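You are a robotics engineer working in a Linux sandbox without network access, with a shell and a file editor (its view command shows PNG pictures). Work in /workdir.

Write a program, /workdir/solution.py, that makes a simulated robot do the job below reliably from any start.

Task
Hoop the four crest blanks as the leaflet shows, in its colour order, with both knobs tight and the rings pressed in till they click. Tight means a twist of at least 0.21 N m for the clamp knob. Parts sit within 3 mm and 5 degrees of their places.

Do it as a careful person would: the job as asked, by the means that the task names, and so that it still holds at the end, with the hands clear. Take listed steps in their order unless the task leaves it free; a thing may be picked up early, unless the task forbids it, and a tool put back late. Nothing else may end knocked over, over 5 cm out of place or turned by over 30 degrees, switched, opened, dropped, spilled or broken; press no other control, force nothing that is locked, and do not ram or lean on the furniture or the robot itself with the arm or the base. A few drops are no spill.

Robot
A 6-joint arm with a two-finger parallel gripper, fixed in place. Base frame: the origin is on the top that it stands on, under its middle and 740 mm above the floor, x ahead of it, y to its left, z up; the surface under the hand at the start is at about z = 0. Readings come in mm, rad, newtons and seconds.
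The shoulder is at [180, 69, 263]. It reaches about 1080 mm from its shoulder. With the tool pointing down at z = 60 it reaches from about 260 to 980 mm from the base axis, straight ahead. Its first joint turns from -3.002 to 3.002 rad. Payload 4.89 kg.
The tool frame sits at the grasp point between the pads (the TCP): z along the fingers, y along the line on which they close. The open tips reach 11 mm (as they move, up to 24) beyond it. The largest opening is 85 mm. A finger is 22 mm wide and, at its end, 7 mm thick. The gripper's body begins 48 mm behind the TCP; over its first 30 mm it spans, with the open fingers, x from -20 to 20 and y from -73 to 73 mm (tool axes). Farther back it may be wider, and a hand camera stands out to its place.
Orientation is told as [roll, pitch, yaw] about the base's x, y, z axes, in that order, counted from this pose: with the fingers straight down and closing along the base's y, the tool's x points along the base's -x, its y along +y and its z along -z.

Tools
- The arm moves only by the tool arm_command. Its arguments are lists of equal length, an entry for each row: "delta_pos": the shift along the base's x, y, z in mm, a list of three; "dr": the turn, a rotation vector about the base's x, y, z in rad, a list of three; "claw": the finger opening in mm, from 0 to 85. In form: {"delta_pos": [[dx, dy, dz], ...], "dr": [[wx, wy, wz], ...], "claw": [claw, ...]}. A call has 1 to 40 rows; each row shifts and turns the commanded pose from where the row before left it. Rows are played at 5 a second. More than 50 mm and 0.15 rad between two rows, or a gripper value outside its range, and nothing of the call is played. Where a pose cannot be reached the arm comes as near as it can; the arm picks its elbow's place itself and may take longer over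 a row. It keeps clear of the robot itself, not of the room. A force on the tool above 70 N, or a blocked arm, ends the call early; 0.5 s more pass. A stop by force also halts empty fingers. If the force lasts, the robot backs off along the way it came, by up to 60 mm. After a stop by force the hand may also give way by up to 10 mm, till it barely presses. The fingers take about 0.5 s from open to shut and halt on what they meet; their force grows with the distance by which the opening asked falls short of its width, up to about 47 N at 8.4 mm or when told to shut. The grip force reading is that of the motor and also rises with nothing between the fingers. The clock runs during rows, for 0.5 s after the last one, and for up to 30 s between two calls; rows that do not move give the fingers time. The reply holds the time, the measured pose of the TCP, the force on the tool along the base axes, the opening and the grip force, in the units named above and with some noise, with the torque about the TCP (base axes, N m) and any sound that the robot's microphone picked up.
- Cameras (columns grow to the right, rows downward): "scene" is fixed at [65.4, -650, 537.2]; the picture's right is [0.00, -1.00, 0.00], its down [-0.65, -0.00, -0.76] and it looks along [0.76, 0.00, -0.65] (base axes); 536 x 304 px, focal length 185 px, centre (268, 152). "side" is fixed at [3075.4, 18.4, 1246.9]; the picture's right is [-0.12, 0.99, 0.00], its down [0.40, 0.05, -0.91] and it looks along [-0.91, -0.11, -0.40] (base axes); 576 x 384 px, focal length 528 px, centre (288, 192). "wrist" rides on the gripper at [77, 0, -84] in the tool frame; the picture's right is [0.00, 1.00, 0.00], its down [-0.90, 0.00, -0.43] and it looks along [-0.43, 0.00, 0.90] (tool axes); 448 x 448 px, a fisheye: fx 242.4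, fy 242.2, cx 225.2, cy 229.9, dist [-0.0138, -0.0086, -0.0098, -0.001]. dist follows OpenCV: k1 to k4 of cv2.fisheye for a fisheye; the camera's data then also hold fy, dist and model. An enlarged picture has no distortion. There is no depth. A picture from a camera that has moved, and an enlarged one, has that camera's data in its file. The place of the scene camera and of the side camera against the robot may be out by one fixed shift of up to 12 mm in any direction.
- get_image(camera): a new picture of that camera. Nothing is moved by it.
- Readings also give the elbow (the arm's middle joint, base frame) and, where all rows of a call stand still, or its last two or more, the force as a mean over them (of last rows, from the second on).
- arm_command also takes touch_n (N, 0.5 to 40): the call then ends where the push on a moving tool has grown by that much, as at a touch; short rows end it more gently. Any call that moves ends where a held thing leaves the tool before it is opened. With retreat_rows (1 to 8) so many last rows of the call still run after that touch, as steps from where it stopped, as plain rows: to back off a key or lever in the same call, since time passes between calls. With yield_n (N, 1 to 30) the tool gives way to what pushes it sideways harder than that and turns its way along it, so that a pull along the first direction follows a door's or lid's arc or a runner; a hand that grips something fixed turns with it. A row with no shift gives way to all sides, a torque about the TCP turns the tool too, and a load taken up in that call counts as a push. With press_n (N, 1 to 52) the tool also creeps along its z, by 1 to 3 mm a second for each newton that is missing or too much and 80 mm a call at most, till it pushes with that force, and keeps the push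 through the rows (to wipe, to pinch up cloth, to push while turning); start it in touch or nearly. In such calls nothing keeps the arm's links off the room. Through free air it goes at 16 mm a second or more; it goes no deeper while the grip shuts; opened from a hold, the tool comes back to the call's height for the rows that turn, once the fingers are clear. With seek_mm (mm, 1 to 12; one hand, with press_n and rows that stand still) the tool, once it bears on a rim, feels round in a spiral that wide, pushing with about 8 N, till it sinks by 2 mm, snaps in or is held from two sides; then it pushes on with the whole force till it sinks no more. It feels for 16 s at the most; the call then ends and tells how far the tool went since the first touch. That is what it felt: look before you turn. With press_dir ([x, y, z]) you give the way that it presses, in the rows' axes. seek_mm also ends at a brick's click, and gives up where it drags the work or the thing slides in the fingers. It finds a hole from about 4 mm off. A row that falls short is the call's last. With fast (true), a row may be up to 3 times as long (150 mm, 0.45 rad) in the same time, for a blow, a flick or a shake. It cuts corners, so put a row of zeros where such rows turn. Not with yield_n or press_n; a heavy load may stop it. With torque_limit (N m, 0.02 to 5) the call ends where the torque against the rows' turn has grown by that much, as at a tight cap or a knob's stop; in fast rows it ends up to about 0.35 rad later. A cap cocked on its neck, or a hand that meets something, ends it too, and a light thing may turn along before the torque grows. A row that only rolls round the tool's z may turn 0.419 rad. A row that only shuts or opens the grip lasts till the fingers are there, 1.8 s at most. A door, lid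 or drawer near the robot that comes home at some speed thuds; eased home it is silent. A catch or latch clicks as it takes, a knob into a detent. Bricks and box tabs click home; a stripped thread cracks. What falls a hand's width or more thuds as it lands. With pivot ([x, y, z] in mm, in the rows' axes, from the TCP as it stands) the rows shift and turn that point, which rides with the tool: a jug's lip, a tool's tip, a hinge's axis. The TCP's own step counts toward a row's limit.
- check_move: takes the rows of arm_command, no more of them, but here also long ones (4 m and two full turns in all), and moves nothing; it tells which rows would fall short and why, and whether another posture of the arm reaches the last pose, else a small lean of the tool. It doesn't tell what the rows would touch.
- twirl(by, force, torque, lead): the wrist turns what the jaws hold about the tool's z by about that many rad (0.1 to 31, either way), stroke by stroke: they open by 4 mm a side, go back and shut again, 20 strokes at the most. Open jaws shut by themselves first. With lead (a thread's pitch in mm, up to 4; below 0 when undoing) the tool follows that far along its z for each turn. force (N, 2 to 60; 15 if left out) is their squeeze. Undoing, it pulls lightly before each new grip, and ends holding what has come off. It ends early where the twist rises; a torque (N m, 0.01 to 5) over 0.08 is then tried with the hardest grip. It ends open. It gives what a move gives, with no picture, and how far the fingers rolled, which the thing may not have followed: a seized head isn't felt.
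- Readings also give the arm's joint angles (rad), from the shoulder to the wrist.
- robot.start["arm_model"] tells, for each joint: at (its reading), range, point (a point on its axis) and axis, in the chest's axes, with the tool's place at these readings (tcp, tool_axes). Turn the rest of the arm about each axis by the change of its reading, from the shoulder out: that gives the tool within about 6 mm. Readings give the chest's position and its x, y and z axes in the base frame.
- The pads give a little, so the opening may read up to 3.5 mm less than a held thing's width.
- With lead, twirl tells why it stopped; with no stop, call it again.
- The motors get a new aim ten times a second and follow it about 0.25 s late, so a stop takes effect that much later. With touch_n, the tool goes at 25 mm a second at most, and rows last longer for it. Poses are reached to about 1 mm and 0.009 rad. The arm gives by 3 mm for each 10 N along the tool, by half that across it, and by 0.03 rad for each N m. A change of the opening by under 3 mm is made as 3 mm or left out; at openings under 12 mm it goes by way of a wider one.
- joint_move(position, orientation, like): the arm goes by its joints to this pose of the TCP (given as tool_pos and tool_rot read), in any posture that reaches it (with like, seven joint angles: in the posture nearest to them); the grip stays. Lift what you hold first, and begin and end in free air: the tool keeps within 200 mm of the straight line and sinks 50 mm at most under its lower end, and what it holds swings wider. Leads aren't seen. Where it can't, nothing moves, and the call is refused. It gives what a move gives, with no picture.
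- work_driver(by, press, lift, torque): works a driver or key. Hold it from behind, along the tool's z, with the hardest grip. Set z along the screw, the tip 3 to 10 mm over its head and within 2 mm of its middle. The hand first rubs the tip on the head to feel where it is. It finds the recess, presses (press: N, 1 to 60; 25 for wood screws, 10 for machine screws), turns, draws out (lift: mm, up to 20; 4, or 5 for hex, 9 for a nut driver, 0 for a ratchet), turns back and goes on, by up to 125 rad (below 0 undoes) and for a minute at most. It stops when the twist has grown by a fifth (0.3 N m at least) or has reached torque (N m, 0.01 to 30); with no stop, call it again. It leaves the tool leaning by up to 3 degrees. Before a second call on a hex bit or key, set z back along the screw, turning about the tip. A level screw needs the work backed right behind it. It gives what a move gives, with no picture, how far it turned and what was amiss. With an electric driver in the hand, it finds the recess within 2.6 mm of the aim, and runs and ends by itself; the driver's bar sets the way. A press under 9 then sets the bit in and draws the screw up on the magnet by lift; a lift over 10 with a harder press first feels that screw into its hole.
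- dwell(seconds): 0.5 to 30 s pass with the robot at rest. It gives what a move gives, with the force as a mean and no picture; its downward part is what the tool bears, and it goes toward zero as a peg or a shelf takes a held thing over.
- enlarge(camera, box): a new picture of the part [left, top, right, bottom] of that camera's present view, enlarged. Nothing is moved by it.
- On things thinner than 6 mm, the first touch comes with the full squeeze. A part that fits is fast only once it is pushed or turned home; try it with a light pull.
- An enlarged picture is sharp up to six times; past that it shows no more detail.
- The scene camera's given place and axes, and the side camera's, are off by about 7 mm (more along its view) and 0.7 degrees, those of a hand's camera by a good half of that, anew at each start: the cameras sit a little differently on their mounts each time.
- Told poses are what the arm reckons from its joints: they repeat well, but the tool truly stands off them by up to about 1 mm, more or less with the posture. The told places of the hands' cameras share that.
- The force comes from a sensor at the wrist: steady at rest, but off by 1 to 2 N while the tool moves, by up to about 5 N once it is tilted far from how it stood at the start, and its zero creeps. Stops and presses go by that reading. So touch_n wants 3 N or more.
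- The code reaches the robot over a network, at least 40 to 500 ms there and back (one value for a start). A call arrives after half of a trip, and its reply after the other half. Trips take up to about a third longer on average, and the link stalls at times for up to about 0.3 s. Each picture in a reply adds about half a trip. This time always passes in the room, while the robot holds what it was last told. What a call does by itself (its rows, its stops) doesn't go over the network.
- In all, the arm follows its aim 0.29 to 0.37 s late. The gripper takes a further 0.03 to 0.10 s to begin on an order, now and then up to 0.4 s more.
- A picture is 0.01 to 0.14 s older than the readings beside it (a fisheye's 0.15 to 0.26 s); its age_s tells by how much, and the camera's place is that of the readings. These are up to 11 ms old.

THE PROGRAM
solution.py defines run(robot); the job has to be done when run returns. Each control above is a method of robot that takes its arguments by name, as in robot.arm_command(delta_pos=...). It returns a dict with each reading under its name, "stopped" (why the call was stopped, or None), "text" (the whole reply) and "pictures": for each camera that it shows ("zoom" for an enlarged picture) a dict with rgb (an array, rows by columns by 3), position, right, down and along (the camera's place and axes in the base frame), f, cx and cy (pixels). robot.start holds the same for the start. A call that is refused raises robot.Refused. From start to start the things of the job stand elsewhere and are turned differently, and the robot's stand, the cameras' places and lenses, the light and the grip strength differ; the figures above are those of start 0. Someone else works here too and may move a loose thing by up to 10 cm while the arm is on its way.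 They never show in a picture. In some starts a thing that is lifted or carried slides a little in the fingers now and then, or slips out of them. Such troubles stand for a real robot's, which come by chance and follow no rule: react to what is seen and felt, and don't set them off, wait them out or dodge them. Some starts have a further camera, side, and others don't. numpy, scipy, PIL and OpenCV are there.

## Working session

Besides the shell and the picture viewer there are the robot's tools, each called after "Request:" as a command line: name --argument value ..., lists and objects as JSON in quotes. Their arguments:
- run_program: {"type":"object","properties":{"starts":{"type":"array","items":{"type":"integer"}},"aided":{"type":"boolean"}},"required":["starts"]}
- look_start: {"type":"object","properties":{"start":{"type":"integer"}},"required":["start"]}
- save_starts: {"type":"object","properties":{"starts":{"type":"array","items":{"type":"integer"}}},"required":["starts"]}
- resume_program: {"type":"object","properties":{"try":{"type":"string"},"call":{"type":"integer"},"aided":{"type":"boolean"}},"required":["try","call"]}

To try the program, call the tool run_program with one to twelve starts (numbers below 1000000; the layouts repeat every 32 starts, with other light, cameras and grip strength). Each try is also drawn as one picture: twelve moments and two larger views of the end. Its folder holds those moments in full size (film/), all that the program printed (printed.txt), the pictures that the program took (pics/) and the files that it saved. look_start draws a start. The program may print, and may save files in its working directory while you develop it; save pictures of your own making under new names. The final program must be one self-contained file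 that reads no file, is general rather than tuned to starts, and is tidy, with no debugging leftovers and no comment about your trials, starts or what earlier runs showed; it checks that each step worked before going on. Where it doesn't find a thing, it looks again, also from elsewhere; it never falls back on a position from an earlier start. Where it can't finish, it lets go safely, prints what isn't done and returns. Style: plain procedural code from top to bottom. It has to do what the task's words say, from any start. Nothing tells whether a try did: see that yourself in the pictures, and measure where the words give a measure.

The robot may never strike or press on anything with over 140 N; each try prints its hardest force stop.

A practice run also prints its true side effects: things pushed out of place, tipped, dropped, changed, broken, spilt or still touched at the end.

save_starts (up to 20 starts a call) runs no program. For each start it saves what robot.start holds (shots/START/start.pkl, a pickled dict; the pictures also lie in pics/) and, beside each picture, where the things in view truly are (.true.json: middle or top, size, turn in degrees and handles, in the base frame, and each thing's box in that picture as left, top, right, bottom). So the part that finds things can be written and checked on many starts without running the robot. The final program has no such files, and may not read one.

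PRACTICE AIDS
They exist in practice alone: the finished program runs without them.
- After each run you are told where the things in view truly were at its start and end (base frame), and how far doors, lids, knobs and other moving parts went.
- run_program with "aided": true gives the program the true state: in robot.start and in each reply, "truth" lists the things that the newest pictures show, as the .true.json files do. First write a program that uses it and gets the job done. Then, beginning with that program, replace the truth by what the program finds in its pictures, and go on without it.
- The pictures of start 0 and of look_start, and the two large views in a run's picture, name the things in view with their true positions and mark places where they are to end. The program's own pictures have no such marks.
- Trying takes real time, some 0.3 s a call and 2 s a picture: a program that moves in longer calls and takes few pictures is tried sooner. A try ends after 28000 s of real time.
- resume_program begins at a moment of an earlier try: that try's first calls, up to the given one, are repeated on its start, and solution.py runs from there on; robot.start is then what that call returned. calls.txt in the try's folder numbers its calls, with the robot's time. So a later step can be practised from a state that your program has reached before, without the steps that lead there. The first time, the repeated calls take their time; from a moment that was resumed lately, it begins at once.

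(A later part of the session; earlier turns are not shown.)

Request:
run_program --starts '[56,53,50,58,48,49,111,128,133,140]'

```text
start 56: the program ran to its end; ended at 1063 s after 403 calls; force stops 0; side effects: none; picture: runs/044_start56/film.png
truly, at the start (base frame, mm): crest frame middle [354.0, -522.0, 20.0], turned -99.0 degrees; backing disc middle [425.0, -888.0, 20.0], turned 89.0 degrees; crest blank middle [304.0, -276.0, 21.0], turned 88.0 degrees; backing disc middle [350.0, -887.0, 20.0], turned 89.0 degrees; crest blank middle [454.0, -281.0, 21.0], turned 88.0 degrees; backing disc middle [275.0, -886.0, 20.0], turned 89.0 degrees; crest blank middle [229.0, -273.0, 21.0], turned 88.0 degrees; backing disc middle [200.0, -884.0, 20.0], turned 89.0 degrees; crest blank middle [379.0, -279.0, 21.0], turned 88.0 degrees; clamp knob middle [182.0, -737.0, 11.0], turned 133.0 degrees; clamp knob middle [218.0, -157.0, 11.0], turned 71.0 degrees; hoop ring middle [400.0, -797.0, 7.0], turned 77.0 degrees; hoop ring middle [466.0, -685.0, 7.0], turned 24.0 degrees; hoop ring middle [468.0, -498.0, 7.0], turned -166.0 degrees; hoop ring middle [467.0, -380.0, 7.0], turned 105.0 degrees; blank board middle [342.0, -277.0, 10.0], turned 88.0 degrees
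truly, at the end (base frame, mm): crest frame middle [325.0, -550.0, 20.0], turned 90.0 degrees; backing disc middle [325.0, -516.0, 18.0], turned 75.0 degrees; crest blank middle [324.0, -652.0, 21.0], turned 68.0 degrees; backing disc middle [324.0, -652.0, 18.0], turned 79.0 degrees; crest blank middle [324.0, -584.0, 21.0], turned 50.0 degrees; backing disc middle [324.0, -584.0, 18.0], turned 84.0 degrees; crest blank middle [324.0, -516.0, 21.0], turned 81.0 degrees; backing disc middle [324.0, -448.0, 18.0], turned 81.0 degrees; crest blank middle [324.0, -448.0, 21.0], turned 57.0 degrees; clamp knob middle [313.0, -718.0, 28.0], turned 89.0 degrees; clamp knob middle [313.0, -382.0, 28.0], turned -153.0 degrees; hoop ring middle [324.0, -448.0, 30.0], turned 63.0 degrees; hoop ring middle [325.0, -652.0, 30.0], turned 11.0 degrees; hoop ring middle [325.0, -584.0, 30.0], turned 167.0 degrees; hoop ring middle [324.0, -516.0, 30.0], turned 73.0 degrees; frame rest middle [215.0, -550.0, 6.0], turned 90.0 degrees

start 53: the program ran to its end; ended at 999 s after 477 calls; force stops 0; side effects: none; picture: runs/044_start53/film.png
truly, at the start (base frame, mm): crest frame middle [472.0, -231.0, 20.0], turned 172.0 degrees; backing disc middle [788.0, -48.0, 20.0], turned -165.0 degrees; crest blank middle [171.0, -208.0, 21.0], turned -179.0 degrees; backing disc middle [807.0, -121.0, 20.0], turned -165.0 degrees; crest blank middle [167.0, -58.0, 21.0], turned -179.0 degrees; backing disc middle [827.0, -193.0, 20.0], turned -165.0 degrees; crest blank middle [173.0, -283.0, 21.0], turned -179.0 degrees; backing disc middle [846.0, -265.0, 20.0], turned -165.0 degrees; crest blank middle [169.0, -133.0, 21.0], turned -179.0 degrees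; clamp knob middle [689.0, -29.0, 11.0], turned 179.0 degrees; clamp knob middle [384.0, -63.0, 11.0], turned 53.0 degrees; hoop ring middle [661.0, -328.0, 7.0], turned 179.0 degrees; hoop ring middle [478.0, -37.0, 7.0], turned -10.0 degrees; hoop ring middle [593.0, -20.0, 7.0], turned -69.0 degrees; hoop ring middle [274.0, -7.0, 7.0], turned -178.0 degrees
truly, at the end (base frame, mm): crest frame middle [501.0, -125.0, 20.0], turned -180.0 degrees; backing disc middle [603.0, -126.0, 18.0], turned -151.0 degrees; crest blank middle [602.0, -125.0, 21.0], turned 29.0 degrees; backing disc middle [535.0, -125.0, 18.0], turned -146.0 degrees; crest blank middle [534.0, -125.0, 21.0], turned -172.0 degrees; backing disc middle [467.0, -125.0, 18.0], turned -140.0 degrees; crest blank middle [467.0, -124.0, 21.0], turned 27.0 degrees; backing disc middle [399.0, -126.0, 18.0], turned -137.0 degrees; crest blank middle [399.0, -126.0, 21.0], turned -172.0 degrees; clamp knob middle [668.0, -137.0, 28.0], turned -164.0 degrees; clamp knob middle [332.0, -137.0, 28.0], turned 107.0 degrees; hoop ring middle [399.0, -125.0, 30.0], turned -141.0 degrees; hoop ring middle [535.0, -125.0, 30.0], turned 39.0 degrees; hoop ring middle [603.0, -125.0, 30.0], turned -52.0 degrees; hoop ring middle [467.0, -125.0, 30.0], turned -133.0 degrees; frame rest middle [472.0, -231.0, 6.0], turned 172.0 degrees

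start 50: the program ran to its end; ended at 975 s after 396 calls; force stops 0; side effects: none; picture: runs/044_start50/film.png
truly, at the start (base frame, mm): crest frame middle [508.0, -221.0, 16.0], turned -47.0 degrees; backing disc middle [895.0, -243.0, 20.0], turned 156.0 degrees; crest blank middle [398.0, 113.0, 21.0], turned 120.0 degrees; backing disc middle [864.0, -311.0, 20.0], turned 156.0 degrees; crest blank middle [528.0, 188.0, 21.0], turned 120.0 degrees; backing disc middle [833.0, -380.0, 20.0], turned 156.0 degrees; crest blank middle [333.0, 76.0, 21.0], turned 120.0 degrees; backing disc middle [802.0, -448.0, 20.0], turned 156.0 degrees; crest blank middle [463.0, 151.0, 21.0], turned 120.0 degrees; clamp knob middle [845.0, -140.0, 11.0], turned 82.0 degrees; clamp knob middle [580.0, 127.0, 11.0], turned -179.0 degrees; hoop ring middle [743.0, -95.0, 7.0], turned 131.0 degrees; hoop ring middle [777.0, 4.0, 7.0], turned -25.0 degrees; hoop ring middle [636.0, 30.0, 7.0], turned 123.0 degrees; hoop ring middle [643.0, 159.0, 7.0], turned 37.0 degrees; blank board middle [431.0, 132.0, 10.0], turned 120.0 degrees
truly, at the end (base frame, mm): crest frame middle [619.0, -89.0, 20.0], turned 135.0 degrees; backing disc middle [691.0, -161.0, 18.0], turned 135.0 degrees; crest blank middle [691.0, -161.0, 21.0], turned 77.0 degrees; backing disc middle [642.0, -114.0, 18.0], turned 142.0 degrees; crest blank middle [643.0, -113.0, 21.0], turned 68.0 degrees; backing disc middle [595.0, -65.0, 18.0], turned 144.0 degrees; crest blank middle [594.0, -66.0, 21.0], turned 89.0 degrees; backing disc middle [547.0, -17.0, 18.0], turned 151.0 degrees; crest blank middle [546.0, -17.0, 21.0], turned 72.0 degrees; clamp knob middle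 [729.0, -216.0, 28.0], turned 102.0 degrees; clamp knob middle [491.0, 22.0, 28.0], turned 167.0 degrees; hoop ring middle [691.0, -161.0, 30.0], turned 71.0 degrees; hoop ring middle [595.0, -65.0, 30.0], turned -59.0 degrees; hoop ring middle [643.0, -113.0, 30.0], turned 88.0 degrees; hoop ring middle [546.0, -17.0, 30.0], turned -11.0 degrees; blank board middle [431.0, 132.0, 10.0], turned 120.0 degrees

start 58: the program ran to its end; ended at 1072 s after 418 calls; force stops 0; side effects: none; picture: runs/044_start58/film.png
truly, at the start (base frame, mm): crest frame middle [542.0, -69.0, 16.0], turned -9.0 degrees; backing disc middle [237.0, -363.0, 20.0], turned 8.0 degrees; crest blank middle [856.0, -160.0, 21.0], turned -12.0 degrees; backing disc middle [228.0, -289.0, 20.0], turned 8.0 degrees; crest blank middle [825.0, -307.0, 21.0], turned -12.0 degrees; backing disc middle [218.0, -214.0, 20.0], turned 8.0 degrees; crest blank middle [871.0, -87.0, 21.0], turned -12.0 degrees; backing disc middle [208.0, -140.0, 20.0], turned 8.0 degrees; crest blank middle [840.0, -234.0, 21.0], turned -12.0 degrees; clamp knob middle [425.0, -339.0, 11.0], turned -141.0 degrees; clamp knob middle [553.0, -293.0, 11.0], turned -1.0 degrees; hoop ring middle [346.0, -305.0, 7.0], turned 37.0 degrees; hoop ring middle [503.0, -365.0, 7.0], turned 133.0 degrees; hoop ring middle [586.0, -384.0, 7.0], turned 4.0 degrees; hoop ring middle [685.0, -346.0, 7.0], turned -4.0 degrees; frame rest middle [497.0, -104.0, 6.0], turned -5.0 degrees
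truly, at the end (base frame, mm): crest frame middle [551.0, -225.0, 20.0], turned 0.0 degrees; crest blank middle [449.0, -226.0, 21.0], turned 8.0 degrees; crest blank middle [517.0, -225.0, 21.0], turned 19.0 degrees; crest blank middle [585.0, -226.0, 21.0], turned 4.0 degrees; backing disc middle [653.0, -224.0, 18.0], turned 26.0 degrees; crest blank middle [653.0, -224.0, 21.0], turned 15.0 degrees; clamp knob middle [382.0, -213.0, 28.0], turned -104.0 degrees; clamp knob middle [718.0, -213.0, 28.0], turned 75.0 degrees; hoop ring middle [449.0, -225.0, 30.0], turned 102.0 degrees; hoop ring middle [517.0, -225.0, 30.0], turned -174.0 degrees; hoop ring middle [653.0, -225.0, 30.0], turned 52.0 degrees; hoop ring middle [585.0, -225.0, 30.0], turned 35.0 degrees; frame rest middle [497.0, -104.0, 6.0], turned -5.0 degrees; blank board middle [848.0, -197.0, 10.0], turned -12.0 degrees; hooping leaflet middle [655.0, 109.0, 133.0], turned 3.0 degrees

start 48: the program ran to its end; ended at 984 s after 472 calls; force stops 0; side effects: none; picture: runs/044_start48/film.png
truly, at the start (base frame, mm): crest frame middle [251.0, -537.0, 15.0], turned 111.0 degrees; backing disc middle [508.0, -780.0, 20.0], turned 92.0 degrees; crest blank middle [380.0, -161.0, 21.0], turned 101.0 degrees; backing disc middle [433.0, -783.0, 20.0], turned 92.0 degrees; crest blank middle [527.0, -132.0, 21.0], turned 101.0 degrees; backing disc middle [358.0, -786.0, 20.0], turned 92.0 degrees; crest blank middle [307.0, -175.0, 21.0], turned 101.0 degrees; backing disc middle [283.0, -789.0, 20.0], turned 92.0 degrees; crest blank middle [454.0, -147.0, 21.0], turned 101.0 degrees; clamp knob middle [378.0, -917.0, 11.0], turned 177.0 degrees; clamp knob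 middle [338.0, -243.0, 11.0], turned 87.0 degrees; hoop ring middle [495.0, -561.0, 7.0], turned -89.0 degrees; hoop ring middle [457.0, -653.0, 7.0], turned 138.0 degrees; hoop ring middle [487.0, -301.0, 7.0], turned -79.0 degrees; hoop ring middle [461.0, -435.0, 7.0], turned -62.0 degrees; frame rest middle [265.0, -500.0, 6.0], turned 90.0 degrees
truly, at the end (base frame, mm): crest frame middle [375.0, -501.0, 20.0], turned 90.0 degrees; backing disc middle [376.0, -399.0, 18.0], turned 71.0 degrees; crest blank middle [376.0, -603.0, 21.0], turned 62.0 degrees; backing disc middle [375.0, -535.0, 18.0], turned 76.0 degrees; crest blank middle [376.0, -535.0, 21.0], turned 43.0 degrees; backing disc middle [375.0, -603.0, 18.0], turned 80.0 degrees; crest blank middle [376.0, -467.0, 21.0], turned 73.0 degrees; backing disc middle [376.0, -467.0, 18.0], turned 86.0 degrees; crest blank middle [376.0, -399.0, 21.0], turned 50.0 degrees; clamp knob middle [363.0, -668.0, 28.0], turned -156.0 degrees; clamp knob middle [363.0, -332.0, 28.0], turned 108.0 degrees; hoop ring middle [375.0, -535.0, 30.0], turned -114.0 degrees; hoop ring middle [376.0, -603.0, 30.0], turned 74.0 degrees; hoop ring middle [375.0, -399.0, 30.0], turned -119.0 degrees; hoop ring middle [375.0, -467.0, 30.0], turned -117.0 degrees; frame rest middle [265.0, -500.0, 6.0], turned 90.0 degrees

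start 49: the program ran to its end; ended at 1000 s after 426 calls; force stops 0; side effects: none; picture: runs/044_start49/film.png
truly, at the start (base frame, mm): crest frame middle [139.0, 559.0, 8.0], turned -88.0 degrees; backing disc middle [371.0, 220.0, 20.0], turned 97.0 degrees; crest blank middle [253.0, 914.0, 21.0], turned 65.0 degrees; backing disc middle [296.0, 211.0, 20.0], turned 97.0 degrees; crest blank middle [389.0, 851.0, 21.0], turned 65.0 degrees; backing disc middle [222.0, 203.0, 20.0], turned 97.0 degrees; crest blank middle [185.0, 945.0, 21.0], turned 65.0 degrees; backing disc middle [147.0, 194.0, 20.0], turned 97.0 degrees; crest blank middle [321.0, 882.0, 21.0], turned 65.0 degrees; clamp knob middle [409.0, 408.0, 11.0], turned 2.0 degrees; clamp knob middle [476.0, 835.0, 11.0], turned 142.0 degrees; hoop ring middle [267.0, 321.0, 7.0], turned 176.0 degrees; hoop ring middle [435.0, 709.0, 7.0], turned 0.0 degrees; hoop ring middle [432.0, 518.0, 7.0], turned -131.0 degrees; hoop ring middle [537.0, 577.0, 7.0], turned -126.0 degrees; backing board middle [259.0, 207.0, 10.0], turned 97.0 degrees
truly, at the end (base frame, mm): crest frame middle [325.0, 550.0, 20.0], turned 90.0 degrees; backing disc middle [325.0, 449.0, 18.0], turned 172.0 degrees; crest blank middle [325.0, 448.0, 21.0], turned 84.0 degrees; backing disc middle [325.0, 517.0, 18.0], turned 169.0 degrees; crest blank middle [325.0, 516.0, 21.0], turned 97.0 degrees; backing disc middle [325.0, 584.0, 18.0], turned 173.0 degrees; crest blank middle [325.0, 584.0, 21.0], turned 81.0 degrees; backing disc middle [324.0, 653.0, 18.0], turned 134.0 degrees; crest blank middle [324.0, 652.0, 21.0], turned 90.0 degrees; clamp knob middle [313.0, 382.0,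 28.0], turned 26.0 degrees; clamp knob middle [313.0, 718.0, 28.0], turned 160.0 degrees; hoop ring middle [325.0, 516.0, 30.0], turned -131.0 degrees; hoop ring middle [325.0, 584.0, 30.0], turned 37.0 degrees; hoop ring middle [324.0, 448.0, 30.0], turned -84.0 degrees; hoop ring middle [325.0, 652.0, 30.0], turned -77.0 degrees; frame rest middle [215.0, 550.0, 6.0], turned 90.0 degrees

start 111: the program ran to its end; ended at 899 s after 421 calls; force stops 0; side effects: none; picture: runs/044_start111/film.png
truly, at the start (base frame, mm): crest frame middle [614.0, -140.0, 20.0], turned -2.0 degrees; backing disc middle [181.0, -342.0, 20.0], turned -24.0 degrees; crest blank middle [882.0, -166.0, 21.0], turned 17.0 degrees; backing disc middle [212.0, -274.0, 20.0], turned -24.0 degrees; crest blank middle [926.0, -309.0, 21.0], turned 17.0 degrees; backing disc middle [243.0, -206.0, 20.0], turned -24.0 degrees; crest blank middle [860.0, -94.0, 21.0], turned 17.0 degrees; backing disc middle [274.0, -137.0, 20.0], turned -24.0 degrees; crest blank middle [904.0, -238.0, 21.0], turned 17.0 degrees; clamp knob middle [507.0, -44.0, 11.0], turned 147.0 degrees; clamp knob middle [673.0, -365.0, 11.0], turned 158.0 degrees; hoop ring middle [319.0, -42.0, 7.0], turned 120.0 degrees; hoop ring middle [573.0, -324.0, 7.0], turned 51.0 degrees; hoop ring middle [397.0, -325.0, 7.0], turned 0.0 degrees; hoop ring middle [750.0, -408.0, 7.0], turned 4.0 degrees; backing board middle [228.0, -240.0, 10.0], turned -24.0 degrees
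truly, at the end (base frame, mm): crest frame middle [549.0, -226.0, 20.0], turned 0.0 degrees; backing disc middle [652.0, -226.0, 18.0], turned 78.0 degrees; crest blank middle [447.0, -225.0, 21.0], turned 38.0 degrees; crest blank middle [515.0, -226.0, 21.0], turned 45.0 degrees; backing disc middle [515.0, -226.0, 18.0], turned 148.0 degrees; crest blank middle [583.0, -226.0, 21.0], turned 33.0 degrees; crest blank middle [652.0, -226.0, 21.0], turned 42.0 degrees; clamp knob middle [382.0, -213.0, 28.0], turned 137.0 degrees; clamp knob middle [718.0, -213.0, 28.0], turned -166.0 degrees; hoop ring middle [651.0, -226.0, 30.0], turned 161.0 degrees; hoop ring middle [515.0, -226.0, 30.0], turned 97.0 degrees; hoop ring middle [447.0, -226.0, 30.0], turned 60.0 degrees; hoop ring middle [583.0, -226.0, 30.0], turned 44.0 degrees; frame rest middle [614.0, -140.0, 6.0], turned -2.0 degrees; blank board middle [893.0, -202.0, 10.0], turned 17.0 degrees; hooping leaflet middle [478.0, 131.0, 133.0], turned -1.0 degrees

start 128: the program ran to its end; ended at 1046 s after 420 calls; force stops 0; side effects: none; picture: runs/044_start128/film.png
truly, at the start (base frame, mm): crest frame middle [533.0, -75.0, 20.0], turned 163.0 degrees; backing disc middle [189.0, -390.0, 20.0], turned -13.0 degrees; crest blank middle [817.0, -149.0, 21.0], turned -7.0 degrees; backing disc middle [206.0, -317.0, 20.0], turned -13.0 degrees; crest blank middle [797.0, -298.0, 21.0], turned -7.0 degrees; backing disc middle [223.0, -244.0, 20.0], turned -13.0 degrees; crest blank middle [826.0, -75.0, 21.0], turned -7.0 degrees; backing disc middle [240.0, -171.0, 20.0], turned -13.0 degrees; crest blank middle [807.0, -223.0, 21.0], turned -7.0 degrees; clamp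 knob middle [486.0, -365.0, 11.0], turned -105.0 degrees; clamp knob middle [918.0, -327.0, 11.0], turned -78.0 degrees; hoop ring middle [402.0, -326.0, 7.0], turned -15.0 degrees; hoop ring middle [564.0, -327.0, 7.0], turned 20.0 degrees; hoop ring middle [816.0, -397.0, 7.0], turned -83.0 degrees; hoop ring middle [685.0, -305.0, 7.0], turned 127.0 degrees; frame rest middle [524.0, -100.0, 6.0], turned -17.0 degrees
truly, at the end (base frame, mm): crest frame middle [550.0, -224.0, 20.0], turned 0.0 degrees; crest blank middle [448.0, -225.0, 21.0], turned 14.0 degrees; crest blank middle [516.0, -225.0, 21.0], turned 25.0 degrees; crest blank middle [584.0, -225.0, 21.0], turned 8.0 degrees; crest blank middle [652.0, -224.0, 21.0], turned 19.0 degrees; clamp knob middle [382.0, -213.0, 28.0], turned -78.0 degrees; clamp knob middle [718.0, -213.0, 28.0], turned -61.0 degrees; hoop ring middle [448.0, -224.0, 30.0], turned 44.0 degrees; hoop ring middle [516.0, -224.0, 30.0], turned 66.0 degrees; hoop ring middle [652.0, -224.0, 30.0], turned -46.0 degrees; hoop ring middle [584.0, -224.0, 30.0], turned -161.0 degrees; blank board middle [812.0, -186.0, 10.0], turned -7.0 degrees; frame rest middle [524.0, -100.0, 6.0], turned -17.0 degrees; hooping leaflet middle [485.0, 125.0, 133.0], turned 1.0 degrees

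start 133: the simulator could not run this start; take another

start 140: the program ran to its end; ended at 946 s after 469 calls; force stops 0; side effects: none; picture: runs/044_start140/film.png
truly, at the start (base frame, mm): crest frame middle [202.0, -549.0, 20.0], turned -95.0 degrees; backing disc middle [335.0, -872.0, 20.0], turned 96.0 degrees; crest blank middle [278.0, -268.0, 21.0], turned 91.0 degrees; backing disc middle [260.0, -880.0, 20.0], turned 96.0 degrees; crest blank middle [428.0, -266.0, 21.0], turned 91.0 degrees; backing disc middle [186.0, -887.0, 20.0], turned 96.0 degrees; crest blank middle [203.0, -270.0, 21.0], turned 91.0 degrees; backing disc middle [111.0, -895.0, 20.0], turned 96.0 degrees; crest blank middle [353.0, -267.0, 21.0], turned 91.0 degrees; clamp knob middle [444.0, -654.0, 11.0], turned 179.0 degrees; clamp knob middle [275.0, -154.0, 11.0], turned -7.0 degrees; hoop ring middle [464.0, -870.0, 7.0], turned 77.0 degrees; hoop ring middle [412.0, -554.0, 7.0], turned 175.0 degrees; hoop ring middle [486.0, -745.0, 7.0], turned -64.0 degrees; hoop ring middle [479.0, -388.0, 7.0], turned -132.0 degrees; hooping leaflet middle [-3.0, -458.0, 133.0], turned 81.0 degrees
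truly, at the end (base frame, mm): crest frame middle [324.0, -550.0, 20.0], turned 90.0 degrees; crest blank middle [325.0, -652.0, 21.0], turned 75.0 degrees; crest blank middle [325.0, -584.0, 21.0], turned 54.0 degrees; crest blank middle [324.0, -516.0, 21.0], turned -176.0 degrees; crest blank middle [325.0, -449.0, 21.0], turned 63.0 degrees; clamp knob middle [313.0, -718.0, 28.0], turned -161.0 degrees; clamp knob middle [313.0, -382.0, 28.0], turned -7.0 degrees; hoop ring middle [324.0, -448.0, 30.0], turned 59.0 degrees; hoop ring middle [324.0, -652.0, 30.0], turned 120.0 degrees; hoop ring middle [324.0, -584.0, 30.0], turned -83.0 degrees; hoop ring middle [324.0, -516.0, 30.0], turned -166.0 degrees; frame rest middle [228.0, -556.0, 6.0], turned 90.0 degrees; blank board middle [315.0, -268.0, 10.0], turned 91.0 degrees; hooping leaflet middle [-3.0, -458.0, 133.0], turned 81.0 degrees
```

```bash
cd /workdir; ls runs | grep 044; for d in runs/044_*; do echo "== $d: $(cat $d/printed.txt 2>/dev/null | head -5 | tr '\n' ' ')"; done; cat ends.py; cmp solution.py v/solution_044.py && echo same
```

```text
044_start111
044_start128
044_start140
044_start48
044_start49
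044_start50
044_start53
044_start56
044_start58
== runs/044_start111: 
== runs/044_start128: 
== runs/044_start140: 
== runs/044_start48: 
== runs/044_start49: 
== runs/044_start50: 
== runs/044_start53: 
== runs/044_start56: 
== runs/044_start58: 
from PIL import Image
import glob,sys
fs=[d+'/film.png' for d in sys.argv[1:]]
W=Image.new('RGB',(1600,400*((len(fs)+3)//4)))
for i,f in enumerate(fs):
    im=Image.open(f); W.paste(im.crop((760,600,1160,1000)),((i%4)*400,(i//4)*400))
W.save('/workdir/v/a.png')
same
```

```bash
cd /workdir && python3 ends.py runs/044_start56 runs/044_start53 runs/044_start50 runs/044_start58 runs/044_start48 runs/044_start49 runs/044_start111 runs/044_start128 runs/044_start140
```

```text
(no output)
```

View /workdir/v/a.png

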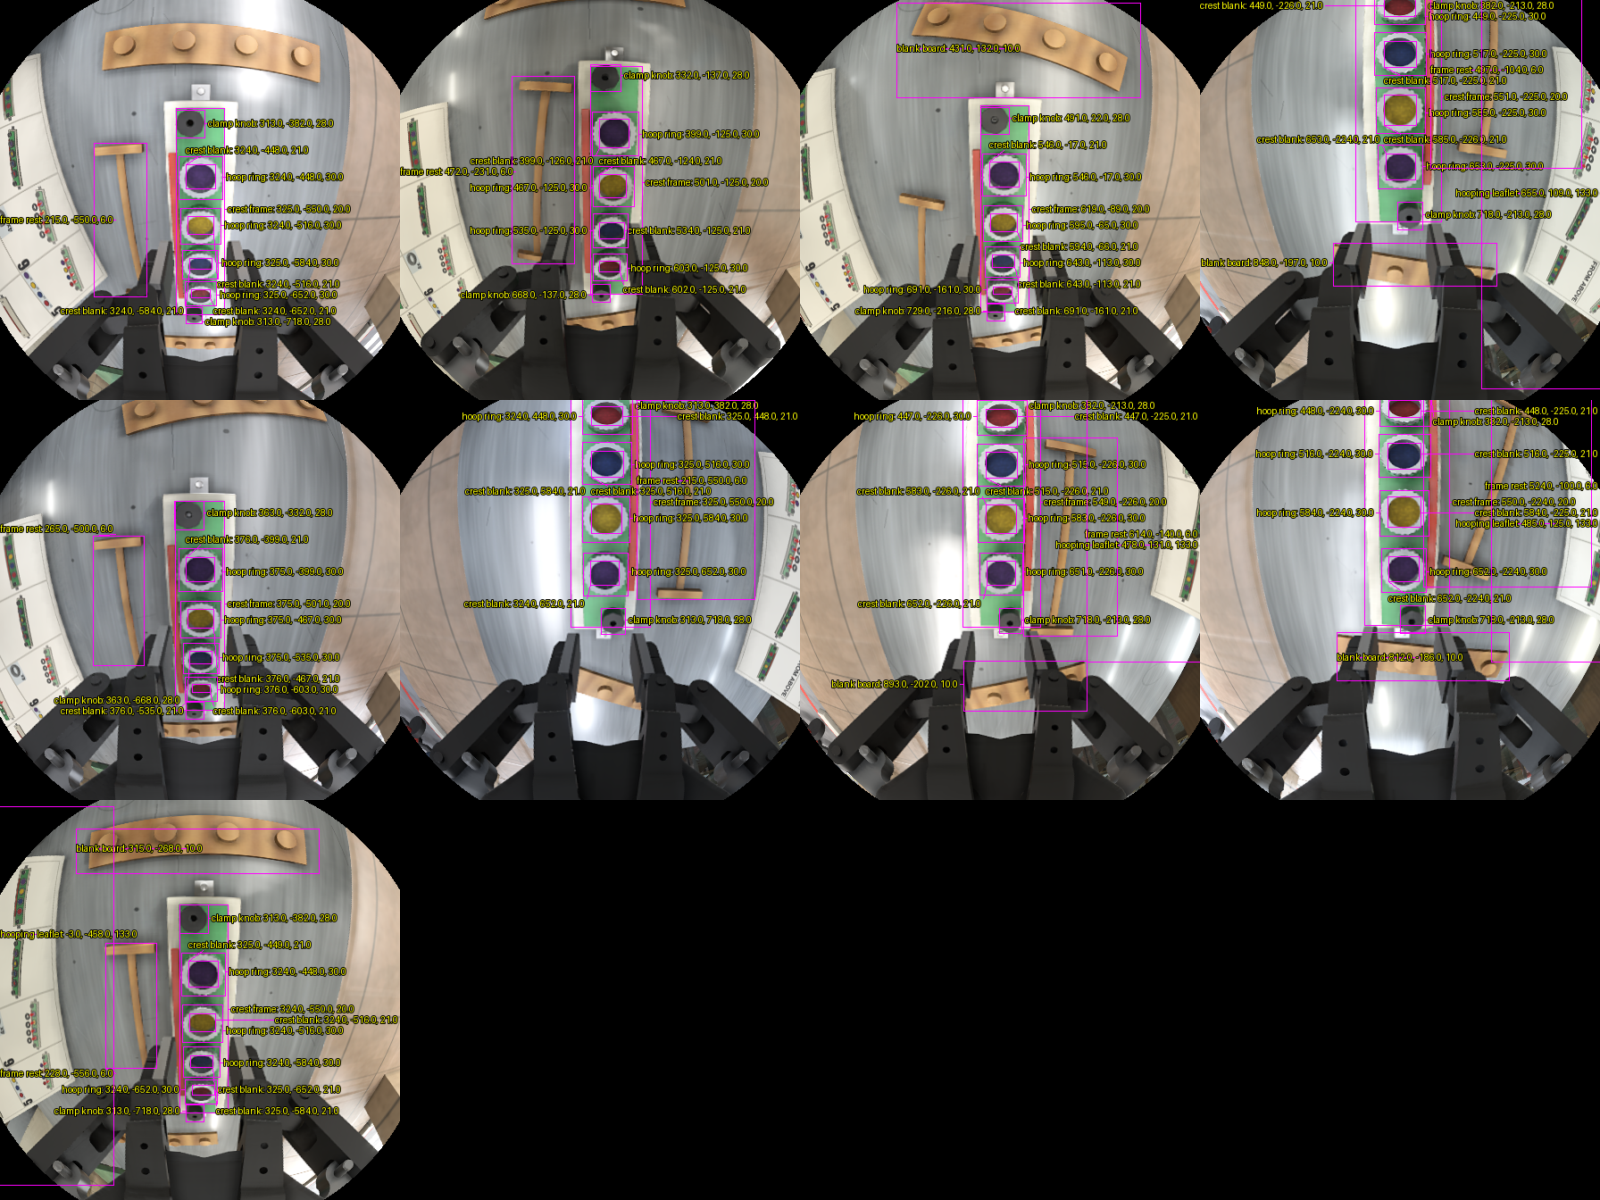

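Request:
run_program --starts '[129,130,131,132,165,134,135,136,137,138]'

```text
start 129: the program ran to its end; ended at 953 s after 426 calls; force stops 0; side effects: none; picture: runs/045_start129/film.png
truly, at the start (base frame, mm): crest frame middle [165.0, -602.0, 20.0], turned -99.0 degrees; backing disc middle [389.0, -851.0, 20.0], turned 94.0 degrees; crest blank middle [197.0, -283.0, 21.0], turned 96.0 degrees; backing disc middle [314.0, -856.0, 20.0], turned 94.0 degrees; crest blank middle [346.0, -268.0, 21.0], turned 96.0 degrees; backing disc middle [239.0, -860.0, 20.0], turned 94.0 degrees; crest blank middle [123.0, -291.0, 21.0], turned 96.0 degrees; backing disc middle [164.0, -865.0, 20.0], turned 94.0 degrees; crest blank middle [272.0, -276.0, 21.0], turned 96.0 degrees; clamp knob middle [402.0, -586.0, 11.0], turned -127.0 degrees; clamp knob middle [380.0, -138.0, 11.0], turned 57.0 degrees; hoop ring middle [408.0, -747.0, 7.0], turned 145.0 degrees; hoop ring middle [491.0, -606.0, 7.0], turned -26.0 degrees; hoop ring middle [491.0, -412.0, 7.0], turned 15.0 degrees; hoop ring middle [405.0, -437.0, 7.0], turned -97.0 degrees; hooping leaflet middle [-37.0, -642.0, 133.0], turned 90.0 degrees
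truly, at the end (base frame, mm): crest frame middle [324.0, -550.0, 20.0], turned 90.0 degrees; backing disc middle [324.0, -585.0, 18.0], turned 81.0 degrees; crest blank middle [325.0, -652.0, 21.0], turned 104.0 degrees; backing disc middle [325.0, -652.0, 18.0], turned 81.0 degrees; crest blank middle [324.0, -584.0, 21.0], turned 69.0 degrees; backing disc middle [324.0, -517.0, 18.0], turned 90.0 degrees; crest blank middle [325.0, -516.0, 21.0], turned -112.0 degrees; backing disc middle [324.0, -449.0, 18.0], turned 95.0 degrees; crest blank middle [324.0, -448.0, 21.0], turned 81.0 degrees; clamp knob middle [313.0, -718.0, 28.0], turned -159.0 degrees; clamp knob middle [313.0, -382.0, 28.0], turned 47.0 degrees; hoop ring middle [324.0, -652.0, 30.0], turned 112.0 degrees; hoop ring middle [324.0, -584.0, 30.0], turned -52.0 degrees; hoop ring middle [324.0, -448.0, 30.0], turned -17.0 degrees; hoop ring middle [324.0, -516.0, 30.0], turned -165.0 degrees; blank board middle [234.0, -279.0, 10.0], turned 96.0 degrees

start 130: the program ran to its end; ended at 956 s after 413 calls; force stops 0; side effects: none; picture: runs/045_start130/film.png
truly, at the start (base frame, mm): crest frame middle [449.0, 214.0, 20.0], turned -136.0 degrees; backing disc middle [431.0, -211.0, 20.0], turned 49.0 degrees; crest blank middle [748.0, 381.0, 21.0], turned 46.0 degrees; backing disc middle [375.0, -161.0, 20.0], turned 49.0 degrees; crest blank middle [855.0, 276.0, 21.0], turned 46.0 degrees; backing disc middle [319.0, -111.0, 20.0], turned 49.0 degrees; crest blank middle [694.0, 433.0, 21.0], turned 46.0 degrees; backing disc middle [263.0, -62.0, 20.0], turned 49.0 degrees; crest blank middle [802.0, 328.0, 21.0], turned 46.0 degrees; clamp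 knob middle [511.0, -172.0, 11.0], turned -124.0 degrees; clamp knob middle [779.0, 219.0, 11.0], turned 152.0 degrees; hoop ring middle [218.0, -203.0, 7.0], turned 172.0 degrees; hoop ring middle [556.0, -5.0, 7.0], turned -66.0 degrees; hoop ring middle [734.0, 166.0, 7.0], turned -148.0 degrees; hoop ring middle [663.0, 9.0, 7.0], turned -89.0 degrees; frame rest middle [495.0, 243.0, 6.0], turned 51.0 degrees
truly, at the end (base frame, mm): crest frame middle [548.0, 88.0, 20.0], turned 45.0 degrees; backing disc middle [571.0, 113.0, 18.0], turned 141.0 degrees; crest blank middle [476.0, 16.0, 21.0], turned 72.0 degrees; backing disc middle [524.0, 65.0, 18.0], turned 143.0 degrees; crest blank middle [524.0, 64.0, 21.0], turned 81.0 degrees; backing disc middle [475.0, 16.0, 18.0], turned 146.0 degrees; crest blank middle [571.0, 113.0, 21.0], turned 67.0 degrees; backing disc middle [620.0, 160.0, 18.0], turned 143.0 degrees; crest blank middle [619.0, 160.0, 21.0], turned 76.0 degrees; clamp knob middle [421.0, -22.0, 28.0], turned -98.0 degrees; clamp knob middle [658.0, 216.0, 28.0], turned 168.0 degrees; hoop ring middle [620.0, 160.0, 30.0], turned 60.0 degrees; hoop ring middle [476.0, 16.0, 30.0], turned 21.0 degrees; hoop ring middle [572.0, 112.0, 30.0], turned -98.0 degrees; hoop ring middle [524.0, 64.0, 30.0], turned -33.0 degrees; frame rest middle [495.0, 243.0, 6.0], turned 51.0 degrees

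start 131: the program ran to its end; ended at 1191 s after 467 calls; force stops 0; side effects: none; picture: runs/045_start131/film.png
truly, at the start (base frame, mm): crest frame middle [556.0, -147.0, 19.0], turned 164.0 degrees; backing disc middle [236.0, -383.0, 20.0], turned 0.0 degrees; crest blank middle [904.0, -233.0, 21.0], turned -18.0 degrees; backing disc middle [236.0, -308.0, 20.0], turned 0.0 degrees; crest blank middle [857.0, -375.0, 21.0], turned -18.0 degrees; backing disc middle [236.0, -233.0, 20.0], turned 0.0 degrees; crest blank middle [928.0, -162.0, 21.0], turned -18.0 degrees; backing disc middle [237.0, -158.0, 20.0], turned 0.0 degrees; crest blank middle [881.0, -304.0, 21.0], turned -18.0 degrees; clamp knob middle [312.0, -189.0, 11.0], turned 24.0 degrees; clamp knob middle [471.0, -354.0, 11.0], turned -12.0 degrees; hoop ring middle [681.0, -441.0, 7.0], turned 154.0 degrees; hoop ring middle [333.0, -345.0, 7.0], turned -47.0 degrees; hoop ring middle [580.0, -436.0, 7.0], turned 3.0 degrees; hoop ring middle [772.0, -420.0, 7.0], turned 11.0 degrees; backing board middle [236.0, -271.0, 10.0], turned 0.0 degrees
truly, at the end (base frame, mm): crest frame middle [549.0, -275.0, 20.0], turned 0.0 degrees; crest blank middle [447.0, -274.0, 21.0], turned 7.0 degrees; crest blank middle [515.0, -274.0, 21.0], turned 16.0 degrees; crest blank middle [583.0, -275.0, 21.0], turned 1.0 degrees; backing disc middle [651.0, -275.0, 18.0], turned 34.0 degrees; crest blank middle [652.0, -274.0, 21.0], turned 10.0 degrees; clamp knob middle [382.0, -263.0, 28.0], turned 36.0 degrees; clamp knob middle [718.0, -263.0, 28.0], turned 29.0 degrees; hoop ring middle [583.0, -275.0, 30.0], turned -161.0 degrees; hoop ring middle [447.0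, -275.0, 30.0], turned 23.0 degrees; hoop ring middle [515.0, -275.0, 30.0], turned 54.0 degrees; hoop ring middle [651.0, -274.0, 30.0], turned 51.0 degrees; frame rest middle [534.0, -113.0, 6.0], turned -16.0 degrees; blank board middle [893.0, -269.0, 10.0], turned -18.0 degrees; hooping leaflet middle [665.0, 98.0, 133.0], turned 0.0 degrees

start 132: the program ran to its end; ended at 1034 s after 450 calls; force stops 0; side effects: none; picture: runs/045_start132/film.png
truly, at the start (base frame, mm): crest frame middle [159.0, -526.0, 16.0], turned 88.0 degrees; backing disc middle [436.0, -914.0, 20.0], turned 80.0 degrees; crest blank middle [282.0, -250.0, 21.0], turned 84.0 degrees; backing disc middle [362.0, -902.0, 20.0], turned 80.0 degrees; crest blank middle [431.0, -265.0, 21.0], turned 84.0 degrees; backing disc middle [288.0, -890.0, 20.0], turned 80.0 degrees; crest blank middle [207.0, -243.0, 21.0], turned 84.0 degrees; backing disc middle [214.0, -877.0, 20.0], turned 80.0 degrees; crest blank middle [357.0, -258.0, 21.0], turned 84.0 degrees; clamp knob middle [151.0, -791.0, 11.0], turned -171.0 degrees; clamp knob middle [499.0, -518.0, 11.0], turned 106.0 degrees; hoop ring middle [455.0, -686.0, 7.0], turned 36.0 degrees; hoop ring middle [399.0, -579.0, 7.0], turned -44.0 degrees; hoop ring middle [305.0, -792.0, 7.0], turned 91.0 degrees; hoop ring middle [474.0, -392.0, 7.0], turned 103.0 degrees; hooping leaflet middle [-2.0, -676.0, 133.0], turned 87.0 degrees
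truly, at the end (base frame, mm): crest frame middle [326.0, -551.0, 20.0], turned 90.0 degrees; backing disc middle [326.0, -449.0, 18.0], turned 64.0 degrees; crest blank middle [326.0, -653.0, 21.0], turned 66.0 degrees; backing disc middle [325.0, -517.0, 18.0], turned 72.0 degrees; crest blank middle [326.0, -585.0, 21.0], turned 47.0 degrees; backing disc middle [326.0, -653.0, 18.0], turned 74.0 degrees; crest blank middle [325.0, -516.0, 21.0], turned 167.0 degrees; backing disc middle [326.0, -585.0, 18.0], turned 80.0 degrees; crest blank middle [326.0, -449.0, 21.0], turned 55.0 degrees; clamp knob middle [313.0, -718.0, 28.0], turned -137.0 degrees; clamp knob middle [313.0, -382.0, 28.0], turned 87.0 degrees; hoop ring middle [326.0, -585.0, 30.0], turned 16.0 degrees; hoop ring middle [326.0, -653.0, 30.0], turned -123.0 degrees; hoop ring middle [326.0, -449.0, 30.0], turned 83.0 degrees; hoop ring middle [326.0, -517.0, 30.0], turned 71.0 degrees; frame rest middle [202.0, -592.0, 6.0], turned 93.0 degrees

start 165: the program ran to its end; ended at 993 s after 406 calls; force stops 0; side effects: none; picture: runs/045_start165/film.png
truly, at the start (base frame, mm): crest frame middle [234.0, 578.0, 20.0], turned -136.0 degrees; backing disc middle [313.0, 888.0, 20.0], turned -140.0 degrees; crest blank middle [-62.0, 420.0, 21.0], turned -106.0 degrees; backing disc middle [361.0, 830.0, 20.0], turned -140.0 degrees; crest blank middle [-206.0, 461.0, 21.0], turned -106.0 degrees; backing disc middle [409.0, 772.0, 20.0], turned -140.0 degrees; crest blank middle [11.0, 400.0, 21.0], turned -106.0 degrees; backing disc middle [457.0, 715.0, 20.0], turned -140.0 degrees; crest blank middle [-134.0, 440.0, 21.0], turned -106.0 degrees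; clamp knob middle [424.0, 876.0, 11.0], turned -66.0 degrees; clamp knob middle [77.0, 671.0, 11.0], turned -72.0 degrees; hoop ring middle [162.0, 755.0, 7.0], turned -96.0 degrees; hoop ring middle [89.0, 814.0, 7.0], turned -49.0 degrees; hoop ring middle [37.0, 735.0, 7.0], turned 161.0 degrees; hoop ring middle [-33.0, 609.0, 7.0], turned -140.0 degrees; frame rest middle [231.0, 541.0, 6.0], turned -135.0 degrees
truly, at the end (base frame, mm): crest frame middle [160.0, 619.0, 20.0], turned -135.0 degrees; backing disc middle [135.0, 596.0, 18.0], turned -161.0 degrees; crest blank middle [232.0, 691.0, 21.0], turned -149.0 degrees; backing disc middle [232.0, 691.0, 18.0], turned -157.0 degrees; crest blank middle [183.0, 643.0, 21.0], turned -166.0 degrees; backing disc middle [183.0, 644.0, 18.0], turned -152.0 degrees; crest blank middle [135.0, 596.0, 21.0], turned -137.0 degrees; backing disc middle [87.0, 548.0, 18.0], turned -173.0 degrees; crest blank middle [87.0, 548.0, 21.0], turned -159.0 degrees; clamp knob middle [286.0, 729.0, 28.0], turned -43.0 degrees; clamp knob middle [49.0, 491.0, 28.0], turned -61.0 degrees; hoop ring middle [232.0, 691.0, 30.0], turned -123.0 degrees; hoop ring middle [87.0, 547.0, 30.0], turned -82.0 degrees; hoop ring middle [184.0, 643.0, 30.0], turned 124.0 degrees; hoop ring middle [135.0, 595.0, 30.0], turned 179.0 degrees; frame rest middle [231.0, 541.0, 6.0], turned -135.0 degrees

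start 134: the program ran to its end; ended at 896 s after 400 calls; force stops 0; side effects: none; picture: runs/045_start134/film.png
truly, at the start (base frame, mm): crest frame middle [242.0, 453.0, 18.0], turned 48.0 degrees; backing disc middle [357.0, 854.0, 20.0], turned -158.0 degrees; crest blank middle [-67.0, 398.0, 21.0], turned -128.0 degrees; backing disc middle [385.0, 785.0, 20.0], turned -158.0 degrees; crest blank middle [-185.0, 491.0, 21.0], turned -128.0 degrees; backing disc middle [414.0, 715.0, 20.0], turned -158.0 degrees; crest blank middle [-8.0, 352.0, 21.0], turned -128.0 degrees; backing disc middle [442.0, 646.0, 20.0], turned -158.0 degrees; crest blank middle [-126.0, 445.0, 21.0], turned -128.0 degrees; clamp knob middle [20.0, 587.0, 11.0], turned 82.0 degrees; clamp knob middle [-93.0, 538.0, 11.0], turned 88.0 degrees; hoop ring middle [183.0, 748.0, 7.0], turned -149.0 degrees; hoop ring middle [80.0, 648.0, 7.0], turned 167.0 degrees; hoop ring middle [-59.0, 682.0, 7.0], turned 47.0 degrees; hoop ring middle [143.0, 852.0, 7.0], turned -45.0 degrees; frame rest middle [222.0, 494.0, 6.0], turned -127.0 degrees
truly, at the end (base frame, mm): crest frame middle [160.0, 619.0, 20.0], turned -135.0 degrees; backing disc middle [87.0, 547.0, 18.0], turned -176.0 degrees; crest blank middle [232.0, 691.0, 21.0], turned -172.0 degrees; backing disc middle [231.0, 692.0, 18.0], turned -170.0 degrees; crest blank middle [184.0, 643.0, 21.0], turned 174.0 degrees; backing disc middle [184.0, 642.0, 18.0], turned -166.0 degrees; crest blank middle [136.0, 596.0, 21.0], turned -162.0 degrees; backing disc middle [135.0, 596.0, 18.0], turned -162.0 degrees; crest blank middle [87.0, 547.0, 21.0], turned 180.0 degrees; clamp knob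 middle [286.0, 729.0, 28.0], turned 54.0 degrees; clamp knob middle [49.0, 491.0, 28.0], turned 84.0 degrees; hoop ring middle [232.0, 691.0, 30.0], turned 133.0 degrees; hoop ring middle [184.0, 643.0, 30.0], turned 92.0 degrees; hoop ring middle [135.0, 595.0, 30.0], turned 3.0 degrees; hoop ring middle [87.0, 547.0, 30.0], turned -76.0 degrees; frame rest middle [222.0, 494.0, 6.0], turned -127.0 degrees

start 135: the program ran to its end; ended at 939 s after 402 calls; force stops 0; side effects: none; picture: runs/045_start135/film.png
truly, at the start (base frame, mm): crest frame middle [563.0, -170.0, 20.0], turned 174.0 degrees; backing disc middle [166.0, -404.0, 20.0], turned -19.0 degrees; crest blank middle [800.0, -258.0, 21.0], turned 0.0 degrees; backing disc middle [190.0, -333.0, 20.0], turned -19.0 degrees; crest blank middle [800.0, -408.0, 21.0], turned 0.0 degrees; backing disc middle [214.0, -262.0, 20.0], turned -19.0 degrees; crest blank middle [800.0, -183.0, 21.0], turned 0.0 degrees; backing disc middle [238.0, -191.0, 20.0], turned -19.0 degrees; crest blank middle [800.0, -333.0, 21.0], turned 0.0 degrees; clamp knob middle [323.0, -373.0, 11.0], turned 105.0 degrees; hoop ring middle [434.0, -346.0, 7.0], turned -97.0 degrees; hoop ring middle [545.0, -446.0, 7.0], turned 118.0 degrees; hoop ring middle [556.0, -350.0, 7.0], turned -178.0 degrees; hoop ring middle [694.0, -346.0, 7.0], turned 173.0 degrees; frame rest middle [526.0, -154.0, 6.0], turned 2.0 degrees; backing board middle [202.0, -297.0, 10.0], turned -19.0 degrees
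truly, at the end (base frame, mm): crest frame middle [500.0, -275.0, 20.0], turned 0.0 degrees; backing disc middle [602.0, -275.0, 18.0], turned 76.0 degrees; crest blank middle [398.0, -276.0, 21.0], turned 28.0 degrees; backing disc middle [534.0, -275.0, 18.0], turned 81.0 degrees; crest blank middle [465.0, -275.0, 21.0], turned 28.0 degrees; backing disc middle [466.0, -275.0, 18.0], turned 67.0 degrees; crest blank middle [534.0, -276.0, 21.0], turned 25.0 degrees; backing disc middle [398.0, -275.0, 18.0], turned 171.0 degrees; crest blank middle [601.0, -276.0, 21.0], turned 33.0 degrees; clamp knob middle [332.0, -263.0, 28.0], turned 131.0 degrees; clamp knob middle [668.0, -263.0, 28.0], turned -118.0 degrees; hoop ring middle [398.0, -275.0, 30.0], turned -13.0 degrees; hoop ring middle [534.0, -275.0, 30.0], turned 172.0 degrees; hoop ring middle [466.0, -275.0, 30.0], turned -104.0 degrees; hoop ring middle [602.0, -275.0, 30.0], turned -148.0 degrees; frame rest middle [526.0, -154.0, 6.0], turned 2.0 degrees

start 136: the program ran to its end; ended at 935 s after 406 calls; force stops 0; side effects: none; picture: runs/045_start136/film.png
truly, at the start (base frame, mm): crest frame middle [608.0, -181.0, 20.0], turned 5.0 degrees; backing disc middle [250.0, -425.0, 20.0], turned -1.0 degrees; crest blank middle [861.0, -277.0, 21.0], turned -2.0 degrees; backing disc middle [251.0, -350.0, 20.0], turned -1.0 degrees; crest blank middle [856.0, -427.0, 21.0], turned -2.0 degrees; backing disc middle [252.0, -275.0, 20.0], turned -1.0 degrees; crest blank middle [863.0, -202.0, 21.0], turned -2.0 degrees; backing disc middle [253.0, -200.0, 20.0], turned -1.0 degrees; crest blank middle [859.0, -352.0, 21.0], turned -2.0 degrees; clamp knob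 middle [111.0, -301.0, 11.0], turned -43.0 degrees; clamp knob middle [958.0, -263.0, 11.0], turned -65.0 degrees; hoop ring middle [460.0, -388.0, 7.0], turned -95.0 degrees; hoop ring middle [336.0, -446.0, 7.0], turned -90.0 degrees; hoop ring middle [540.0, -355.0, 7.0], turned 34.0 degrees; hoop ring middle [746.0, -398.0, 7.0], turned 55.0 degrees; hooping leaflet middle [656.0, 21.0, 133.0], turned -2.0 degrees
truly, at the end (base frame, mm): crest frame middle [550.0, -275.0, 20.0], turned 0.0 degrees; backing disc middle [652.0, -274.0, 18.0], turned 80.0 degrees; crest blank middle [448.0, -275.0, 21.0], turned 26.0 degrees; crest blank middle [516.0, -273.0, 21.0], turned 35.0 degrees; crest blank middle [584.0, -274.0, 21.0], turned 22.0 degrees; crest blank middle [652.0, -275.0, 21.0], turned 30.0 degrees; clamp knob middle [382.0, -263.0, 28.0], turned 146.0 degrees; clamp knob middle [718.0, -263.0, 28.0], turned -64.0 degrees; hoop ring middle [448.0, -274.0, 30.0], turned -36.0 degrees; hoop ring middle [652.0, -275.0, 30.0], turned -17.0 degrees; hoop ring middle [516.0, -274.0, 30.0], turned 100.0 degrees; hoop ring middle [584.0, -275.0, 30.0], turned 95.0 degrees; frame rest middle [608.0, -181.0, 6.0], turned 5.0 degrees; blank board middle [860.0, -315.0, 10.0], turned -2.0 degrees; hooping leaflet middle [656.0, 21.0, 133.0], turned -2.0 degrees; backing board middle [251.0, -312.0, 10.0], turned -1.0 degrees

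start 137: the simulator could not run this start; take another

start 138: the program ran to its end; ended at 1069 s after 427 calls; force stops 0; side effects: none; picture: runs/045_start138/film.png
truly, at the start (base frame, mm): crest frame middle [584.0, -88.0, 16.0], turned 178.0 degrees; backing disc middle [302.0, -276.0, 20.0], turned -1.0 degrees; crest blank middle [857.0, -195.0, 21.0], turned 12.0 degrees; backing disc middle [303.0, -201.0, 20.0], turned -1.0 degrees; crest blank middle [889.0, -341.0, 21.0], turned 12.0 degrees; backing disc middle [304.0, -126.0, 20.0], turned -1.0 degrees; crest blank middle [841.0, -121.0, 21.0], turned 12.0 degrees; backing disc middle [305.0, -51.0, 20.0], turned -1.0 degrees; crest blank middle [873.0, -268.0, 21.0], turned 12.0 degrees; clamp knob middle [245.0, -350.0, 11.0], turned 13.0 degrees; clamp knob middle [523.0, -417.0, 11.0], turned -131.0 degrees; hoop ring middle [470.0, -328.0, 7.0], turned -17.0 degrees; hoop ring middle [751.0, -314.0, 7.0], turned -57.0 degrees; hoop ring middle [749.0, -398.0, 7.0], turned 2.0 degrees; hoop ring middle [617.0, -317.0, 7.0], turned 5.0 degrees; frame rest middle [524.0, -122.0, 6.0], turned -1.0 degrees
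truly, at the end (base frame, mm): crest frame middle [551.0, -224.0, 20.0], turned 0.0 degrees; crest blank middle [449.0, -224.0, 21.0], turned 35.0 degrees; crest blank middle [517.0, -224.0, 21.0], turned 44.0 degrees; crest blank middle [585.0, -224.0, 21.0], turned 30.0 degrees; crest blank middle [653.0, -225.0, 21.0], turned 39.0 degrees; clamp knob middle [382.0, -213.0, 28.0], turned 67.0 degrees; clamp knob middle [718.0, -213.0, 28.0], turned -92.0 degrees; hoop ring middle [449.0, -225.0, 30.0], turned 36.0 degrees; hoop ring middle [585.0, -224.0, 30.0], turned -23.0 degrees; hoop ring middle [653.0, -224.0, 30.0], turned 42.0 degrees; hoop ring middle [517.0, -224.0, 30.0], turned 46.0 degrees; frame rest middle [524.0, -122.0, 6.0], turned -1.0 degrees; blank board middle [865.0, -231.0, 10.0], turned 12.0 degrees; hooping leaflet middle [643.0, 84.0, 133.0], turned -5.0 degrees; backing board middle [304.0, -164.0, 10.0], turned -1.0 degrees
```

```bash
cd /workdir; for d in runs/045_*; do echo "== $d: $(cat $d/printed.txt 2>/dev/null | head -5 | tr '\n' ' ')"; done; python3 ends.py runs/045_*; ls -d runs/045_*
# how often each try looked over the table again (a look = 5 wide pictures)
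for d in runs/044_* runs/045_*; do echo "$d wide=$(grep -c get_image $d/calls.txt) twirl=$(grep -c twirl $d/calls.txt) at: $(grep get_image $d/calls.txt | awk '{printf "%d ", $2}')"; done
```

```text
== runs/045_start129: 
== runs/045_start130: 
== runs/045_start131: 
== runs/045_start132: 
== runs/045_start134: 
== runs/045_start135: 
== runs/045_start136: 
== runs/045_start138: 
== runs/045_start165: 
runs/045_start129
runs/045_start130
runs/045_start131
runs/045_start132
runs/045_start134
runs/045_start135
runs/045_start136
runs/045_start138
runs/045_start165
runs/044_start111 wide=6 twirl=4 at: 2 37 39 45 48 50 
runs/044_start128 wide=6 twirl=4 at: 2 40 44 50 53 57 
runs/044_start140 wide=6 twirl=4 at: 4 38 41 47 50 52 
runs/044_start48 wide=6 twirl=4 at: 3 38 42 48 50 53 
runs/044_start49 wide=6 twirl=4 at: 2 39 42 48 51 55 
runs/044_start50 wide=6 twirl=4 at: 2 39 43 49 52 55 
runs/044_start53 wide=11 twirl=4 at: 1 36 39 44 47 49 877 879 885 888 890 
runs/044_start56 wide=6 twirl=4 at: 3 45 49 56 60 64 
runs/044_start58 wide=6 twirl=4 at: 2 42 45 52 55 59 
runs/045_start129 wide=11 twirl=4 at: 3 39 42 48 51 54 93 96 102 104 107 
runs/045_start130 wide=6 twirl=4 at: 1 36 39 45 48 51 
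runs/045_start131 wide=17 twirl=4 at: 4 9 48 52 59 62 66 144 148 155 158 162 960 964 970 974 977 
runs/045_start132 wide=13 twirl=4 at: 4 9 17 57 60 66 69 72 312 315 321 324 327 
runs/045_start134 wide=7 twirl=4 at: 3 7 41 44 50 53 56 
runs/045_start135 wide=6 twirl=4 at: 2 38 41 47 50 53 
runs/045_start136 wide=6 twirl=4 at: 2 35 38 44 46 49 
runs/045_start138 wide=6 twirl=4 at: 3 42 45 52 55 59 
runs/045_start165 wide=6 twirl=4 at: 3 42 46 52 56 59 
```

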